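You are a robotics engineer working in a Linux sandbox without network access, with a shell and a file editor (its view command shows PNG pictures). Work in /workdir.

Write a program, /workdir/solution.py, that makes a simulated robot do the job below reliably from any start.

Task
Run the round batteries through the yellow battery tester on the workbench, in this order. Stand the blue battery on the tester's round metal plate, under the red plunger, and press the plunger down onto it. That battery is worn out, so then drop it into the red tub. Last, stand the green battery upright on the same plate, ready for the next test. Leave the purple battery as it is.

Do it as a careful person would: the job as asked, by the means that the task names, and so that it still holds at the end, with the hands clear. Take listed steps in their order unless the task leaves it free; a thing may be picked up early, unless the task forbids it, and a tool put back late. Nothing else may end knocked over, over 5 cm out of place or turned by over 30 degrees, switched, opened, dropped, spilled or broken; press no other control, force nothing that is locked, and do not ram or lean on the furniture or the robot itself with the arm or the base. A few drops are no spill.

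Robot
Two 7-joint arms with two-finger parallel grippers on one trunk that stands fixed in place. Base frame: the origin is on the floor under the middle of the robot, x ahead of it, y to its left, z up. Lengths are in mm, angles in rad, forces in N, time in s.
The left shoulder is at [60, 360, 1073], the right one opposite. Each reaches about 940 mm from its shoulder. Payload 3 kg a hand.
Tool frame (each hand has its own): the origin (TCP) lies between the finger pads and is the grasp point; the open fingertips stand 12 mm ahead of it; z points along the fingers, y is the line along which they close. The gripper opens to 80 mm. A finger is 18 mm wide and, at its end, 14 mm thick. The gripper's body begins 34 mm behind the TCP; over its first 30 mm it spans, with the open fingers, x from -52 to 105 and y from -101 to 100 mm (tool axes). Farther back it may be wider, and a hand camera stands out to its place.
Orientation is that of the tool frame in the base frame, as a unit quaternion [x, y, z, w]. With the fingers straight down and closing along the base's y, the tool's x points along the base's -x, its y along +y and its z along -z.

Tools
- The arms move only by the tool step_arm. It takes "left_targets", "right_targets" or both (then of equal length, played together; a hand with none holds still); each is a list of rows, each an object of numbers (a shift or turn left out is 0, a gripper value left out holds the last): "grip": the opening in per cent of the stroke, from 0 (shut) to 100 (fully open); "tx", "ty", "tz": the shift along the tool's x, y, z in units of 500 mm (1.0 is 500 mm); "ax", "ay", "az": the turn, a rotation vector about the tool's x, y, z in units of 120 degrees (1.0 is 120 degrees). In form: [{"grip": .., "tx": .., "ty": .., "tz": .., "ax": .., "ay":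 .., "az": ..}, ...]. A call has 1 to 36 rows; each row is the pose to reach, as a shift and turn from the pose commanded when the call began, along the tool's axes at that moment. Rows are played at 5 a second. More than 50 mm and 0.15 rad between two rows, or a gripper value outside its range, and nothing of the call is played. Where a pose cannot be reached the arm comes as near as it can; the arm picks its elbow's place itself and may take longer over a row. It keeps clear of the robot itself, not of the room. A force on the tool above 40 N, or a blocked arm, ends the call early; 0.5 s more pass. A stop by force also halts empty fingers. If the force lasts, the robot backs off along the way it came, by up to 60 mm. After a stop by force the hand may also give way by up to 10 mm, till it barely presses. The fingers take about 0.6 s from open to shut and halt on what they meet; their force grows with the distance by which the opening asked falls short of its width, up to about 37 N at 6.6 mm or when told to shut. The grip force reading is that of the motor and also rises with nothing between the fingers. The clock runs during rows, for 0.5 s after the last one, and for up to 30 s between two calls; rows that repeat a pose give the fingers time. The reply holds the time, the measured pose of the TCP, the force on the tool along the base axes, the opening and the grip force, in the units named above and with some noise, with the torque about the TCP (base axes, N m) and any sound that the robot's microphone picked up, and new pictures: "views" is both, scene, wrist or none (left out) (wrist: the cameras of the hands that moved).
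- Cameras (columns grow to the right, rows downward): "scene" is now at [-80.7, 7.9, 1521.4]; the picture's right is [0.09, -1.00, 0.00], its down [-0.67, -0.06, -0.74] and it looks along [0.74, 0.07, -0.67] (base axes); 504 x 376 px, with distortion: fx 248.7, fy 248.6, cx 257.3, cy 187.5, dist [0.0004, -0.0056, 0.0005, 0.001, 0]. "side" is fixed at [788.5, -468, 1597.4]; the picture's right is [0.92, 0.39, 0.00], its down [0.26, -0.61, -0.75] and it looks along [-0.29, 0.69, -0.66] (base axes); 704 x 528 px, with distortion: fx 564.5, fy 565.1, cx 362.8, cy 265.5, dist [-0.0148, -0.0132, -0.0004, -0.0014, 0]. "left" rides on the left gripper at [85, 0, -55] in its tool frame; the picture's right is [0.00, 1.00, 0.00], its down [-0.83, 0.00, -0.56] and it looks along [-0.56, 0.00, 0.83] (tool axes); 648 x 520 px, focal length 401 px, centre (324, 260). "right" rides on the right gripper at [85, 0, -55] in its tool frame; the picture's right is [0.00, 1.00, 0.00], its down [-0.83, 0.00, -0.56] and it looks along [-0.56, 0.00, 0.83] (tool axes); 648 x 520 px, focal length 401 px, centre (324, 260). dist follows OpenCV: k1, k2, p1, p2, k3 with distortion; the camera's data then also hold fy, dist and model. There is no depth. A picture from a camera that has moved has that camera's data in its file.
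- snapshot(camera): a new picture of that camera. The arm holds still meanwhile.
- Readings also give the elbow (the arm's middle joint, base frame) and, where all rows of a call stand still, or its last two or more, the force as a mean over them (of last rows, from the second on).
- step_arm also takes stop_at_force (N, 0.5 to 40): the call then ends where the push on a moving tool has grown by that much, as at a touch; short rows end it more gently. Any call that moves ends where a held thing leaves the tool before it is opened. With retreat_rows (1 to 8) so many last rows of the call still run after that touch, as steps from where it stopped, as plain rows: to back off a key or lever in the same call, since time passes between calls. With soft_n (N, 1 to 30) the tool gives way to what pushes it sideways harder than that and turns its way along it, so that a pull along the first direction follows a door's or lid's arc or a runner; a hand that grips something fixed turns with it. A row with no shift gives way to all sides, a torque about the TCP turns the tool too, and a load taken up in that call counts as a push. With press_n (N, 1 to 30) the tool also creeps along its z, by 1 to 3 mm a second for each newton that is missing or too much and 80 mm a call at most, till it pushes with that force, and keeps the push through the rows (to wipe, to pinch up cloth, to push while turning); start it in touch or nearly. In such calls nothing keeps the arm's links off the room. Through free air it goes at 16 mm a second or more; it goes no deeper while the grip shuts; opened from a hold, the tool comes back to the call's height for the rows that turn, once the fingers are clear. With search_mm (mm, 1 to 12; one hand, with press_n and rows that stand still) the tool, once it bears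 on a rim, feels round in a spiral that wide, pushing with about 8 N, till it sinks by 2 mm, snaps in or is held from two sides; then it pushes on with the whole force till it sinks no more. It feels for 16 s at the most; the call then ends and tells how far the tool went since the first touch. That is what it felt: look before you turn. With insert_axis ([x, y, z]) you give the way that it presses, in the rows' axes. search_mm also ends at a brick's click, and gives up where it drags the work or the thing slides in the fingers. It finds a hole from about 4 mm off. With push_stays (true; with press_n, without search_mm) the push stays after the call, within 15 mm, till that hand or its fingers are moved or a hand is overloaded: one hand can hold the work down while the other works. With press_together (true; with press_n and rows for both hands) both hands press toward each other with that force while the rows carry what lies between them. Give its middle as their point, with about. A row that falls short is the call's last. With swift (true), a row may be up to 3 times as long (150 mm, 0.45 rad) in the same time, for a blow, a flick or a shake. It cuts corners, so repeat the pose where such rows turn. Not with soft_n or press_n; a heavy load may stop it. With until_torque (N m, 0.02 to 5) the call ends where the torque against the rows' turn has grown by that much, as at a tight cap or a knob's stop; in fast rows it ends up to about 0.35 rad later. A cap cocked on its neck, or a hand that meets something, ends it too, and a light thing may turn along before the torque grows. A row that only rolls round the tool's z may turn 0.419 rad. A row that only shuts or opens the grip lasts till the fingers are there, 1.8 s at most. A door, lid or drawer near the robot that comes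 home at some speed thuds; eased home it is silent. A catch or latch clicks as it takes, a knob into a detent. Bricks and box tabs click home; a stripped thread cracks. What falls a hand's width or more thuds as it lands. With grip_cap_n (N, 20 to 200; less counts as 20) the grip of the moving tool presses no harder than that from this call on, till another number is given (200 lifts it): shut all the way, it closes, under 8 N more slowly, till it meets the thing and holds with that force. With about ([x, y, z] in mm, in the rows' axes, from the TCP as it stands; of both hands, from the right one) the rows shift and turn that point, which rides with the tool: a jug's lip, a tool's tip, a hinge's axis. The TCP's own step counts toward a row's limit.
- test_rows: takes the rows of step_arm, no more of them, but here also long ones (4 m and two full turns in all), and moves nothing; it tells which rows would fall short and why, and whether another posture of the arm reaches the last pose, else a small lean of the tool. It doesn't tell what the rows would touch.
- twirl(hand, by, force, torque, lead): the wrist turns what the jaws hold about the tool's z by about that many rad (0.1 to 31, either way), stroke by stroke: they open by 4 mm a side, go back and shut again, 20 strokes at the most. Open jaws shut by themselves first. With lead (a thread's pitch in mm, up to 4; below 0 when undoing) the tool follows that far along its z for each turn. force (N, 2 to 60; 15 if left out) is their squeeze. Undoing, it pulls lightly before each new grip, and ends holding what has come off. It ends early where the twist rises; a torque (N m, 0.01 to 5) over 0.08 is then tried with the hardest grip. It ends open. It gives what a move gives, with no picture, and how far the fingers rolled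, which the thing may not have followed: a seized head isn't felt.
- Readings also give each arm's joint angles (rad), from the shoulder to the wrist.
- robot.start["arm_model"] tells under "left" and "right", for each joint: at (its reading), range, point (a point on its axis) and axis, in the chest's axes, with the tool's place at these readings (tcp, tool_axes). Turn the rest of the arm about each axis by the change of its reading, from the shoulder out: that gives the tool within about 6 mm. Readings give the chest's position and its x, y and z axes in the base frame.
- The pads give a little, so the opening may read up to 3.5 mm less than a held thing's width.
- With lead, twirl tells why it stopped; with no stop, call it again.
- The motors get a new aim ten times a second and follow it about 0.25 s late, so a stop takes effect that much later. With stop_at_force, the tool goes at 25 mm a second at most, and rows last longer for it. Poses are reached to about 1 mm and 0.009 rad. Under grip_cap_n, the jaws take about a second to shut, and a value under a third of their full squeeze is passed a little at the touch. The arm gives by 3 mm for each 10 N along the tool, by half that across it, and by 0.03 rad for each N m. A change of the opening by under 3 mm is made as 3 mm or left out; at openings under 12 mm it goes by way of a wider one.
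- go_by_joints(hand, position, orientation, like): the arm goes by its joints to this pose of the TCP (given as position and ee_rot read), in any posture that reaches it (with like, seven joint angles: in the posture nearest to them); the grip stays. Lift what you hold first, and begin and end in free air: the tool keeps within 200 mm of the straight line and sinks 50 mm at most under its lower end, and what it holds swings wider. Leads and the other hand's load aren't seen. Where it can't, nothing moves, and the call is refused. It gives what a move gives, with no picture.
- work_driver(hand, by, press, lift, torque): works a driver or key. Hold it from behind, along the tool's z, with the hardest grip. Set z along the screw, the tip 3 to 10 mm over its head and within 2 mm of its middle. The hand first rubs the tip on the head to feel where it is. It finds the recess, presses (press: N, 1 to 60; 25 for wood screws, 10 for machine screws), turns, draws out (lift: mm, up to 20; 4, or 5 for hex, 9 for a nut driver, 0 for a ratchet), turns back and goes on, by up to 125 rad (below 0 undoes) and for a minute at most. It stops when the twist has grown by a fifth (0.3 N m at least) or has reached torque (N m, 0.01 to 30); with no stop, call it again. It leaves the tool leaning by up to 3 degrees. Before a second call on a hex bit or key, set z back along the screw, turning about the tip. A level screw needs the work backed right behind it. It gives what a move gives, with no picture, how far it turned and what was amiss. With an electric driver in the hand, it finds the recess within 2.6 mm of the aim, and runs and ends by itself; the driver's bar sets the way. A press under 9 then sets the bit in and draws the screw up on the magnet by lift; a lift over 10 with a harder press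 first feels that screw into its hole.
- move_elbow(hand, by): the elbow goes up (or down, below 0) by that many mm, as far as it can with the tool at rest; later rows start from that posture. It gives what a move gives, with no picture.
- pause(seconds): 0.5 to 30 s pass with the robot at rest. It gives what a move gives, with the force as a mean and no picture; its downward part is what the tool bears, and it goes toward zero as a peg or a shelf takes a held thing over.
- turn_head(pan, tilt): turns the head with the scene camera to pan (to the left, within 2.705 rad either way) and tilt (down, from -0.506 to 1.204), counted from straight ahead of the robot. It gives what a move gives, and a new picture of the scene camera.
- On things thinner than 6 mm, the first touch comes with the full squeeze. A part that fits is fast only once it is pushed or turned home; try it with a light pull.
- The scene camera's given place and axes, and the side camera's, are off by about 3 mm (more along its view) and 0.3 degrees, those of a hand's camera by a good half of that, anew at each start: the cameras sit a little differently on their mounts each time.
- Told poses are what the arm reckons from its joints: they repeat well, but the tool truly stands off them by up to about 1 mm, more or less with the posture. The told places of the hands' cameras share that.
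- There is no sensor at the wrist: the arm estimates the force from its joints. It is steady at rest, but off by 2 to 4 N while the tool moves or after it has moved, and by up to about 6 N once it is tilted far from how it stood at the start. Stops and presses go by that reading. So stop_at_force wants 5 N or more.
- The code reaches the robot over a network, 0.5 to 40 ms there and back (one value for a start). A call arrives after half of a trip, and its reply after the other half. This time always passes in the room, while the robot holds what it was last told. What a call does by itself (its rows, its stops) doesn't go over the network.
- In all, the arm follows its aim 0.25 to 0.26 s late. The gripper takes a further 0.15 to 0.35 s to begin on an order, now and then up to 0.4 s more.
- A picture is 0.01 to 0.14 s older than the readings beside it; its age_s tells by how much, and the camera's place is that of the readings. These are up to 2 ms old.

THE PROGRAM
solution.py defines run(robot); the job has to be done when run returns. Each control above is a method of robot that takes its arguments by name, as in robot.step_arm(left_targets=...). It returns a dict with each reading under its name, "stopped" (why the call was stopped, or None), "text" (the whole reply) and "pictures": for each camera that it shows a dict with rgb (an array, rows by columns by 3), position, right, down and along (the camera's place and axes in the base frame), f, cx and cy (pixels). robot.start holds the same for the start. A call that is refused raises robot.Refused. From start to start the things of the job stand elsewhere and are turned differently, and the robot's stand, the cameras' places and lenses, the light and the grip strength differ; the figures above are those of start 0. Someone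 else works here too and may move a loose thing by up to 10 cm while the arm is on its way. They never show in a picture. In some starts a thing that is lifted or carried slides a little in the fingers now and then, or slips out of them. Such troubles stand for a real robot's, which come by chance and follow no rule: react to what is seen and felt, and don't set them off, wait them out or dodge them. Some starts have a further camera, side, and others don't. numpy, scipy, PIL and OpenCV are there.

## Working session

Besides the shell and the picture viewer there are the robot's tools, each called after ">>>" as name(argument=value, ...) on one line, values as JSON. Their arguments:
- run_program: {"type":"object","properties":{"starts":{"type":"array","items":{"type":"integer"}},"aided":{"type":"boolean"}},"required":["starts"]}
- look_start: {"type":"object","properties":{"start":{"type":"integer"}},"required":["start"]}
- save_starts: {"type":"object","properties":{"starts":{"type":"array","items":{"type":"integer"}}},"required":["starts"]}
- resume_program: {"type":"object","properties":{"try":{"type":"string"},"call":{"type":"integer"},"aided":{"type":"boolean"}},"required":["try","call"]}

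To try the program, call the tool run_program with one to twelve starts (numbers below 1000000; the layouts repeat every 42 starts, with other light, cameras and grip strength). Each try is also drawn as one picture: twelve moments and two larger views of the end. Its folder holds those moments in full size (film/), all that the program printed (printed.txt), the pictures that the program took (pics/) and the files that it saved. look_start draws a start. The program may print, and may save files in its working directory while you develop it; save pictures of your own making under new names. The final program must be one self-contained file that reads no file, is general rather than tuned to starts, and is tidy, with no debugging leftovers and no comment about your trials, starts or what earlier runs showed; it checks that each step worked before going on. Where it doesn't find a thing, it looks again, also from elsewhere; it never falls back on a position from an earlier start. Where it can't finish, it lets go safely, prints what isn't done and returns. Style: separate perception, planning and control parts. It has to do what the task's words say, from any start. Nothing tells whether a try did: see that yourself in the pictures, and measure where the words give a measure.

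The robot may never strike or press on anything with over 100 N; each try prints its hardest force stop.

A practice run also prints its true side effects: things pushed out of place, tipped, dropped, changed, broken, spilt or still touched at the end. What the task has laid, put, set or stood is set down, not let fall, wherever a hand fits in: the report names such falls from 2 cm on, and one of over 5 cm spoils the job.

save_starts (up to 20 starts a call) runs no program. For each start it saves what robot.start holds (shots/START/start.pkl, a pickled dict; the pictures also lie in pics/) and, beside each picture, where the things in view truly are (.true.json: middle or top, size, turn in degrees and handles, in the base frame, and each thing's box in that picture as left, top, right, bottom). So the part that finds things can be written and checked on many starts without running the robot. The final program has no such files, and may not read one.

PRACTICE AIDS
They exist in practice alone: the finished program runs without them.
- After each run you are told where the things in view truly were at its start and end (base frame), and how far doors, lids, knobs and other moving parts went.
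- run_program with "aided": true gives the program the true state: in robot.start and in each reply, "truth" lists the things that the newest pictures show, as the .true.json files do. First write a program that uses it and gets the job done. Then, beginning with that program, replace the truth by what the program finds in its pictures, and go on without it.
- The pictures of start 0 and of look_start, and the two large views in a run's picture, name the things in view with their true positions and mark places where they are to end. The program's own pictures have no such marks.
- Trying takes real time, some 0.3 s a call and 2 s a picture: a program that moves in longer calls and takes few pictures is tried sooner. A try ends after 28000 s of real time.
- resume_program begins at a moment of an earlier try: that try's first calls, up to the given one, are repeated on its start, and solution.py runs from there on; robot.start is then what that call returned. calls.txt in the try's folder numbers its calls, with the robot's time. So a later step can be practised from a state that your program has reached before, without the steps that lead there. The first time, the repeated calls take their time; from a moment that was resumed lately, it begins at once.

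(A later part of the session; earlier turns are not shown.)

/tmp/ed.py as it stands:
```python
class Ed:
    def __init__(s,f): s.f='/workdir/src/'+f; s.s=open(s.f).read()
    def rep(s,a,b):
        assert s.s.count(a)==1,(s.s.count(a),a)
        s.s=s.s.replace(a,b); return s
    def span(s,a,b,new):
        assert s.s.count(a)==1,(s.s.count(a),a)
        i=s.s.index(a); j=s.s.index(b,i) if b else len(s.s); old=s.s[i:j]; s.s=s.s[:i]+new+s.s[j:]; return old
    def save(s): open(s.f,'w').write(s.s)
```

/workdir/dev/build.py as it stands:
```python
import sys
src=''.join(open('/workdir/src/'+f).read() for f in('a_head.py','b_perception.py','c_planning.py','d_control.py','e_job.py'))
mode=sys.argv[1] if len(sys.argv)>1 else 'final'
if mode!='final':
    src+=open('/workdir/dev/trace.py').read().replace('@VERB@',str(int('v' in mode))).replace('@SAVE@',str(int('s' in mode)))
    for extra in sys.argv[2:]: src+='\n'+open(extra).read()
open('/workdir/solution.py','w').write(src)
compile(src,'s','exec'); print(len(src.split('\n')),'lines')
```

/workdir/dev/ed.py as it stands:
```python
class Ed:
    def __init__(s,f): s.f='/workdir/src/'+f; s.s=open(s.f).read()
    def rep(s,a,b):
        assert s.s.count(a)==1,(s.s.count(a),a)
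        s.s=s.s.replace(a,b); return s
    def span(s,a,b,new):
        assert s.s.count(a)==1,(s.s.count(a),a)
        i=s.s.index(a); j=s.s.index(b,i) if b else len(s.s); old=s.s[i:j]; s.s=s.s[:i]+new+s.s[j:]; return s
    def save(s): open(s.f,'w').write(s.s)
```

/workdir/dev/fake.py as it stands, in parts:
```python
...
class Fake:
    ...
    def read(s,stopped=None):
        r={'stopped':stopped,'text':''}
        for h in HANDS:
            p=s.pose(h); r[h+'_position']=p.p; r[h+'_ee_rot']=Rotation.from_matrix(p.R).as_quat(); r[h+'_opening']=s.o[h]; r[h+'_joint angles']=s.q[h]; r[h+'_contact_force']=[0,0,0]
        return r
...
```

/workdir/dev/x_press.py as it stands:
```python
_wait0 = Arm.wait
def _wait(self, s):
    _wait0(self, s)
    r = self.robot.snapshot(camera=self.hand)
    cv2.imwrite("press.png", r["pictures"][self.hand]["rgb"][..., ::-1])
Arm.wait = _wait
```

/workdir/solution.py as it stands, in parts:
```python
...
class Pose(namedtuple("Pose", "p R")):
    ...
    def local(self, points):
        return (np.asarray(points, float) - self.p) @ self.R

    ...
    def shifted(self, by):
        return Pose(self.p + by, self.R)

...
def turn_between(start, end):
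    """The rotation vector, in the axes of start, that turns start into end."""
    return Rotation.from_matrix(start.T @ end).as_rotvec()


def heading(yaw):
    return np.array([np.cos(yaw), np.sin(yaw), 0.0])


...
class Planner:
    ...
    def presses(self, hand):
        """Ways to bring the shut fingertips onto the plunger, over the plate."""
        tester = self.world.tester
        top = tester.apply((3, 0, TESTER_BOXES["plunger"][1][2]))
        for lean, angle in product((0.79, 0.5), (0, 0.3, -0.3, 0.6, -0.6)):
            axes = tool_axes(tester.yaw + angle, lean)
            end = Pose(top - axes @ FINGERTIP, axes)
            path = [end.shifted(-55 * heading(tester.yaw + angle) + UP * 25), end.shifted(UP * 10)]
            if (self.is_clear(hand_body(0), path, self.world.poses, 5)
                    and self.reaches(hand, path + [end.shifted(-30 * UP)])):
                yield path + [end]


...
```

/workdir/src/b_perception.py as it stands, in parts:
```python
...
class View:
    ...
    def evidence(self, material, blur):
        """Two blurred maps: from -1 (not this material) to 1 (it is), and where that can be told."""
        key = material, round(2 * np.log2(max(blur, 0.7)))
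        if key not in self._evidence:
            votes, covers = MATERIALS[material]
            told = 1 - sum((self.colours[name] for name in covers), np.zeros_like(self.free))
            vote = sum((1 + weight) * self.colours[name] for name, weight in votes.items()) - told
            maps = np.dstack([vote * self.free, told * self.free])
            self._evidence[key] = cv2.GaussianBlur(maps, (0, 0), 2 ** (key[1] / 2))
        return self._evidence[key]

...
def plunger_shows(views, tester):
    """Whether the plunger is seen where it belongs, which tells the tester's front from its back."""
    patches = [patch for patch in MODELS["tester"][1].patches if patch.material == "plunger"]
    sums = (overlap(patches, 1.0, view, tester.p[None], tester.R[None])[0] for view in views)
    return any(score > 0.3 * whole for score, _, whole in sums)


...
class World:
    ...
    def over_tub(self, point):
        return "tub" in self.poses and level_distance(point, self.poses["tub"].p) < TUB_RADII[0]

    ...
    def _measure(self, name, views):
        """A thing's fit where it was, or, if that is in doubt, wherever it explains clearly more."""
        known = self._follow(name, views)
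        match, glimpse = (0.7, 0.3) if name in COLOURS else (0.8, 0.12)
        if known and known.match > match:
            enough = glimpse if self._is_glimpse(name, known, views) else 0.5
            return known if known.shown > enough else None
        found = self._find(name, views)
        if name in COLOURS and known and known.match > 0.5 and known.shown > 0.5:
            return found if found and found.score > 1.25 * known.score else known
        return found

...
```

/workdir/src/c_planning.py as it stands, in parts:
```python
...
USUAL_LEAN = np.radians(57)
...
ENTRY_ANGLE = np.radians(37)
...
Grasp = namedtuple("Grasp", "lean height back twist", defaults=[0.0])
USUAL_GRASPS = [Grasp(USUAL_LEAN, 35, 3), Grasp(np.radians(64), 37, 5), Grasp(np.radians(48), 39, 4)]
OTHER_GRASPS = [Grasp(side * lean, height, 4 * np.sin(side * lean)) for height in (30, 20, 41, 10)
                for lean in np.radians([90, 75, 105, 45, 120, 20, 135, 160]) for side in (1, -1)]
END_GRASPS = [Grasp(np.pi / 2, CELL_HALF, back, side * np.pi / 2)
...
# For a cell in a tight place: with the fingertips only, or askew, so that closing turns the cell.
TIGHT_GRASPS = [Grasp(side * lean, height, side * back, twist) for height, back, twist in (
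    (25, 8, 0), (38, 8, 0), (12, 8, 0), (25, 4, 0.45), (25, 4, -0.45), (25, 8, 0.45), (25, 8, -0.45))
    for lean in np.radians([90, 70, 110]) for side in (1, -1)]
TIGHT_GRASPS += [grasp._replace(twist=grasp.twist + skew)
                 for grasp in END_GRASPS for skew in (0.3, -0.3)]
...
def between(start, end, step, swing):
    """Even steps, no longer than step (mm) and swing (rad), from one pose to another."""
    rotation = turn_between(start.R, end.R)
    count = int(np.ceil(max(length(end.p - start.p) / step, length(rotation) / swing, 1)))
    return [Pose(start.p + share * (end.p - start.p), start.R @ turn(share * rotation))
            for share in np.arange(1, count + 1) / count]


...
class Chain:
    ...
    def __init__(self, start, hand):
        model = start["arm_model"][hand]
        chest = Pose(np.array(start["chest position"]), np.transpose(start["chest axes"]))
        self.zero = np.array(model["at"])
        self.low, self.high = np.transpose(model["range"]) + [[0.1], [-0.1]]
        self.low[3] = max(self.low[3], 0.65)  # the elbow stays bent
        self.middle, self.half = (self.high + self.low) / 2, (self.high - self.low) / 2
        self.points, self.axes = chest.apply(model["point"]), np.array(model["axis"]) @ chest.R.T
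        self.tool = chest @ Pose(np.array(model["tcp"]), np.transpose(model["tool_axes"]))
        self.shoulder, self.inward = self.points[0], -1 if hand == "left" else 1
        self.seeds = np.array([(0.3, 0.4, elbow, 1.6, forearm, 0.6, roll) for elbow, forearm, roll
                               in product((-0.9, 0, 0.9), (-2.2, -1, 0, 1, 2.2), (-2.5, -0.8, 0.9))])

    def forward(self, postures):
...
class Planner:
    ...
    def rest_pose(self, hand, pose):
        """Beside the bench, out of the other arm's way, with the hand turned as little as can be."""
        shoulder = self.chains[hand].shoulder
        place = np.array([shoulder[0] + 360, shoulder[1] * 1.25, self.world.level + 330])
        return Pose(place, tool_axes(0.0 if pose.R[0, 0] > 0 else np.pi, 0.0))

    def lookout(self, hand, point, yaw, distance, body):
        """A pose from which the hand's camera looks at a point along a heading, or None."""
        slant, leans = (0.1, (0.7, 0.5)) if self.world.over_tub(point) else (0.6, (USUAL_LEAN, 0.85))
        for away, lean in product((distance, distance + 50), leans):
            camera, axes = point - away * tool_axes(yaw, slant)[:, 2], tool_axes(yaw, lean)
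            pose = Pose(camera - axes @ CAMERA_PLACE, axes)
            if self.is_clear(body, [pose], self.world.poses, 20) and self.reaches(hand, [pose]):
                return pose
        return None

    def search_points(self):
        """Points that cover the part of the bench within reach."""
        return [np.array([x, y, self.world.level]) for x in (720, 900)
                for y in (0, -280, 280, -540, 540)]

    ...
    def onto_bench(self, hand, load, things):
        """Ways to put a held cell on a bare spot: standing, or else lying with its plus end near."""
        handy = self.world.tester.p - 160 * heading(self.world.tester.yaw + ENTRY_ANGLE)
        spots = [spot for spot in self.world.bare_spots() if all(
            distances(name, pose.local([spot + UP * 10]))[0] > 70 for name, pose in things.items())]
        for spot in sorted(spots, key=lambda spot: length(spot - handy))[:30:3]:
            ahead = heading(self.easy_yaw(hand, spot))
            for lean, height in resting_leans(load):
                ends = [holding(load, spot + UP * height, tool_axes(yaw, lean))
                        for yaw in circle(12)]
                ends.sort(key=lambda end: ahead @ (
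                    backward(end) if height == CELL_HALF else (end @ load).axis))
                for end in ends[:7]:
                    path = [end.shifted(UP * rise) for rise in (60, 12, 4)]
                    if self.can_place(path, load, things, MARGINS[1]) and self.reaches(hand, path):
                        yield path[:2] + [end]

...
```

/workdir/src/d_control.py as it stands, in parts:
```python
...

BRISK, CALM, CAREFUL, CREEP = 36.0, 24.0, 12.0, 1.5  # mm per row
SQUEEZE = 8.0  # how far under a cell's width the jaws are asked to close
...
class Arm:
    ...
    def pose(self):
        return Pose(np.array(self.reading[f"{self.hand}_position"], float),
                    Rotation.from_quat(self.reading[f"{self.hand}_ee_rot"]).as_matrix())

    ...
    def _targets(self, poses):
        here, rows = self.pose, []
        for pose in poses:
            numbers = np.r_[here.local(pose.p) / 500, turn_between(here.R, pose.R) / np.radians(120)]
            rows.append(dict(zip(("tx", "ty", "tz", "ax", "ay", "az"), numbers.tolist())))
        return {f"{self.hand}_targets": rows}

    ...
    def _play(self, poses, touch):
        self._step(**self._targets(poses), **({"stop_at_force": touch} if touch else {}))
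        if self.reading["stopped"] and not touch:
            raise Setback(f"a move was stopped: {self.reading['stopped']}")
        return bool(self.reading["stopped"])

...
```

View /workdir/dev/vs.png

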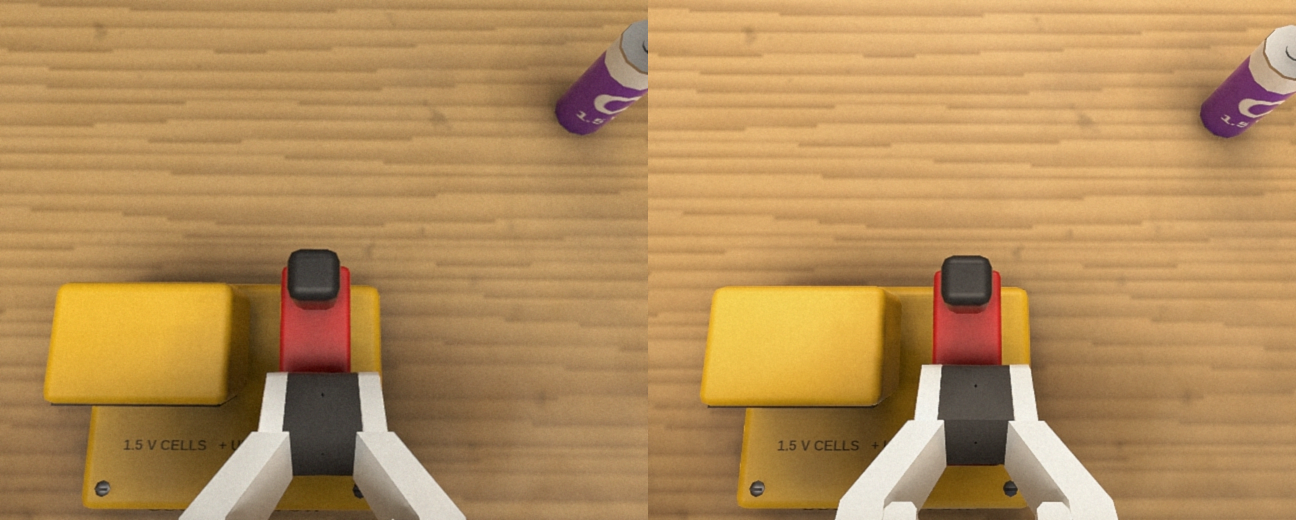

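```bash
cd /workdir; python3 dev/build.py s dev/x_press.py; sed -i 's/product((0.79, 0.5), (0, 0.3/product((1.35, 1.25, 0.79), (0, 0.3/' solution.py; grep -c "1.35, 1.25" solution.py
```

```text
1771 lines
1
```

>>> run_program(starts=[1031], aided=true)

```text
start 1031: the program ran to its end; ended at 94 s after 85 calls; force stops 0; side effects: none; picture: runs/023_start1031/film.png
truly, at the start (base frame, mm): blue c cell middle [620.0, -20.0, 925.0], turned -90.0 degrees; tester plate top [720.0, 117.0, 922.0], turned -90.0 degrees; tester probe middle [735.0, 117.0, 998.0], slid to -0.0 (shut 0.0, open 26.0); dead cell tub middle [640.0, 320.0, 935.0], turned -90.0 degrees; green c cell middle [620.0, -120.0, 925.0], turned -90.0 degrees; sixteen mm wrench middle [780.0, -321.0, 903.0], turned -88.0 degrees; lag bolt middle [800.0, -121.0, 908.0], turned -90.0 degrees; cell tester middle [720.0, 150.0, 953.0], turned -90.0 degrees; arbor press lever middle [695.0, 800.0, 1277.0], turned to -0.0 degrees (shut 0.0, open 110.0); lag bolt middle [845.0, -121.0, 908.0], turned -82.0 degrees
truly, at the end (base frame, mm): blue c cell middle [639.0, 314.0, 917.0], turned -80.0 degrees; tester plate top [720.0, 116.0, 922.0], turned -90.0 degrees; tester probe middle [735.0, 117.0, 998.0], slid to -0.0 (shut 0.0, open 26.0); dead cell tub middle [640.0, 321.0, 935.0], turned -88.0 degrees; green c cell middle [721.0, 115.0, 947.0], turned -38.0 degrees; cell tester middle [720.0, 149.0, 953.0], turned -90.0 degrees; purple c cell middle [860.0, -20.0, 925.0], turned -90.0 degrees; lag bolt middle [800.0, -121.0, 908.0], turned -90.0 degrees; lag bolt middle [845.0, -121.0, 908.0], turned -82.0 degrees; middle workbench drawer middle [659.0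, 0.0, 706.0], slid to 0.0 (shut 0.0, open 357.0)
truly, parts that move: tester probe slides from 0 (shut) to 26 (open) mm: -0 at the start, -0 to 22 on the way, -0 at the end; arbor press lever turns from 0 (shut) to 110 (open) degrees: -0 at the start, -0 to -0 on the way, -0 at the end; middle workbench drawer slides from 0 (shut) to 357 (open) mm: 0 at the start, 0 to 0 on the way, 0 at the end; screwdriver trigger slides from 0 (shut) to 7 (open) mm: -0 at the start, -0 to -0 on the way, -0 at the end; parts scale tare button slides from 0 (shut) to 2 (open) mm: -0 at the start, -0 to -0 on the way, -0 at the end; pulley bearing slides from 0 (shut) to 18 (open) mm: 0 at the start, 0 to 0 on the way, 0 at the end; left workbench drawer slides from 0 (shut) to 357 (open) mm: 0 at the start, 0 to 0 on the way, 0 at the end
Done: the blue cell is tested and in the tub, and the green one stands on the plate.
```

View /workdir/runs/023_start1031/press.png

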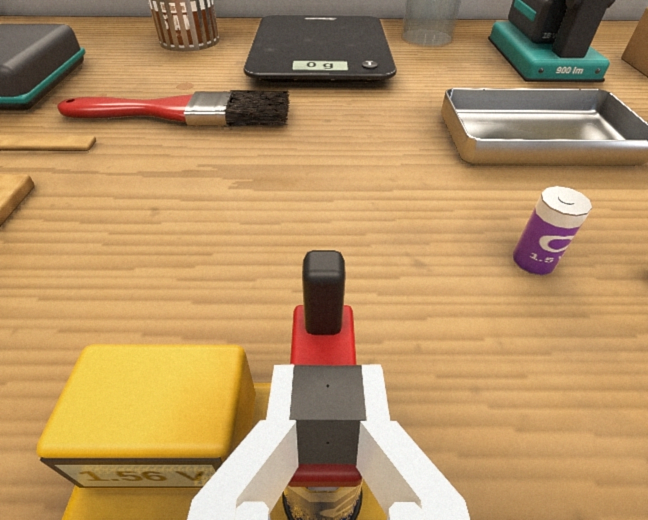

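```bash
cd /workdir; python3 -c "
import cv2
a=cv2.imread('runs/023_start1031/press.png')[450:495,40:230]
cv2.imwrite('dev/vs.png',cv2.resize(a,None,fx=4,fy=8,interpolation=cv2.INTER_CUBIC))"; python3 dev/build.py s; awk 'length>100{print FILENAME": "FNR": "length}' src/*.py
```

```text
1764 lines
src/b_perception.py: 118: 101
src/b_perception.py: 313: 101
src/b_perception.py: 515: 101
src/c_planning.py: 20: 101
src/c_planning.py: 27: 101
src/c_planning.py: 136: 101
src/c_planning.py: 304: 101
src/c_planning.py: 311: 101
src/c_planning.py: 364: 101
src/d_control.py: 67: 101
```

View /workdir/dev/vs.png

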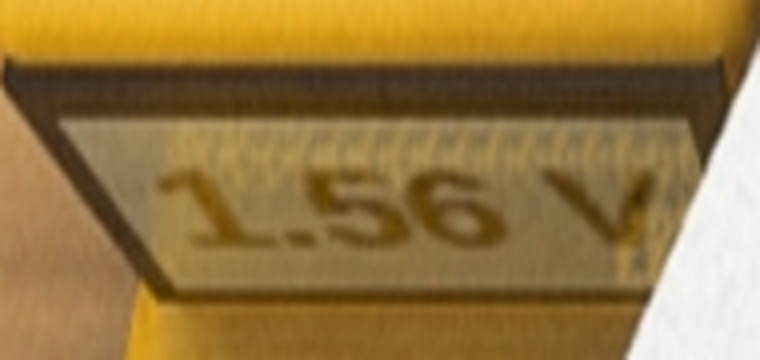

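```bash
cd /workdir; cat > /tmp/e4.py <<'EOF'
import sys
sys.path.insert(0,'/workdir/dev')
from ed import Ed
e=Ed('b_perception.py')
e.rep('"""Two blurred maps: from -1 (not this material) to 1 (it is), and where that can be told."""','"""Two blurred maps: from -1 (not this material) to 1 (it is), and where that is known."""')
e.rep('"""Whether the plunger is seen where it belongs, which tells the tester\'s front from its back."""','"""Whether the plunger is seen where it belongs, which tells the tester\'s front and back."""')
e.rep('"""A thing\'s fit where it was, or, if that is in doubt, wherever it explains clearly more."""','"""A thing\'s fit where it was or, if that is in doubt, wherever it explains much more."""')
e.save()
e=Ed('c_planning.py')
e.rep('''USUAL_GRASPS = [Grasp(USUAL_LEAN, 35, 3), Grasp(np.radians(64), 37, 5), Grasp(np.radians(48), 39, 4)]
''','''USUAL_GRASPS = [Grasp(USUAL_LEAN, 35, 3), Grasp(np.radians(64), 37, 5),
                Grasp(np.radians(48), 39, 4)]
''')
e.span('TIGHT_GRASPS = [Grasp(side','TIGHT_GRASPS += ','''TIGHT_HOLDS = ((25, 8, 0), (38, 8, 0), (12, 8, 0),
               (25, 4, 0.45), (25, 4, -0.45), (25, 8, 0.45), (25, 8, -0.45))
TIGHT_GRASPS = [Grasp(side * lean, height, side * back, twist)
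                for height, back, twist in TIGHT_HOLDS
                for lean in np.radians([90, 70, 110]) for side in (1, -1)]
''')
e.rep('''        self.seeds = np.array([(0.3, 0.4, elbow, 1.6, forearm, 0.6, roll) for elbow, forearm, roll
                               in product((-0.9, 0, 0.9), (-2.2, -1, 0, 1, 2.2), (-2.5, -0.8, 0.9))])
''','''        self.seeds = np.array(list(product(
            [0.3], [0.4], (-0.9, 0, 0.9), [1.6], (-2.2, -1, 0, 1, 2.2), [0.6], (-2.5, -0.8, 0.9))))
''')
e.rep('"""Beside the bench, out of the other arm\'s way, with the hand turned as little as can be."""','"""A pose out of the other arm\'s way, with the hand turned as little as can be."""')
e.rep('''        slant, leans = (0.1, (0.7, 0.5)) if self.world.over_tub(point) else (0.6, (USUAL_LEAN, 0.85))
''','''        steep = self.world.over_tub(point)
        slant, leans = (0.1, (0.7, 0.5)) if steep else (0.6, (USUAL_LEAN, 0.85))
''')
e.rep('''        """Ways to put a held cell on a bare spot: standing, or else lying with its plus end near."""
        handy = self.world.tester.p - 160 * heading(self.world.tester.yaw + ENTRY_ANGLE)
''','''        """Ways to put a held cell on a bare spot: standing, or lying with its plus end near."""
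        tester, handy = self.world.tester, self.search_points()[0]
        if tester:
            handy = tester.p - 160 * heading(tester.yaw + ENTRY_ANGLE)
''')
e.save()
e=Ed('d_control.py')
e.rep('''            numbers = np.r_[here.local(pose.p) / 500, turn_between(here.R, pose.R) / np.radians(120)]
''','''            numbers = np.r_[here.local(pose.p) / SHIFT_UNIT,
                            turn_between(here.R, pose.R) / TURN_UNIT]
''')
e.rep('''BRISK, CALM''','''SHIFT_UNIT, TURN_UNIT, MOST_ROWS = 500.0, np.radians(120), 36
BRISK, CALM''')
e.s=e.s.replace('[:36]','[:MOST_ROWS]').replace('<= 36:','<= MOST_ROWS:')
e.rep('''        return self._play(between(self.pose, self.pose.shifted(by), step, swing=0.11)[:MOST_ROWS], touch)
''','''        poses = between(self.pose, self.pose.shifted(by), step, swing=0.11)
        return self._play(poses[:MOST_ROWS], touch)
''')
e.save()
EOF
python3 /tmp/e4.py && python3 dev/build.py && awk 'length>100{print FILENAME": "FNR": "length}' solution.py
python3 - <<'EOF'
import ast,re,collections
src=open('/workdir/solution.py').read(); t=ast.parse(src)
words=collections.Counter(re.findall(r'[A-Za-z_][A-Za-z_0-9]*',src))
names=set()
for n in ast.walk(t):
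    if isinstance(n,(ast.FunctionDef,ast.ClassDef)): names.add(n.name)
    if isinstance(n,ast.Name) and isinstance(n.ctx,ast.Store): names.add(n.id)
    if isinstance(n,ast.Attribute) and isinstance(n.ctx,ast.Store): names.add(n.attr)
    if isinstance(n,ast.alias): names.add(n.asname or n.name)
print('used once:',[n for n in names if words[n]<2])
for f in ast.walk(t):
    if isinstance(f,ast.FunctionDef):
        st={n.id for n in ast.walk(f) if isinstance(n,ast.Name) and isinstance(n.ctx,ast.Store)}|{a.arg for a in f.args.args}
        ld={n.id for n in ast.walk(f) if isinstance(n,ast.Name) and isinstance(n.ctx,ast.Load)}
        if st-ld-{'_'}: print(f.name,st-ld-{'_'})
EOF
cd dev; python3 fake.py 0 6
```

```text
1706 lines
used once: ['__matmul__']
0 [770 117]  ok lb57 lb57 lg57 swings 1/0 low 69 calls 51 cpu 2  
1 [770  17]  ok lb57 lb57 lg57 swings 1/0 low 46 calls 51 cpu 2  
2 [820  17]  ok lb57 lb57 lg57 swings 1/0 low 29 calls 51 cpu 2  
4 [720  67]  ok lb57 lb57 lg57 swings 1/0 low 71 calls 51 cpu 2  
5 [820 -33]  ok lb57 lb64 lg48 swings 1/0 low 40 calls 50 cpu 3  
```

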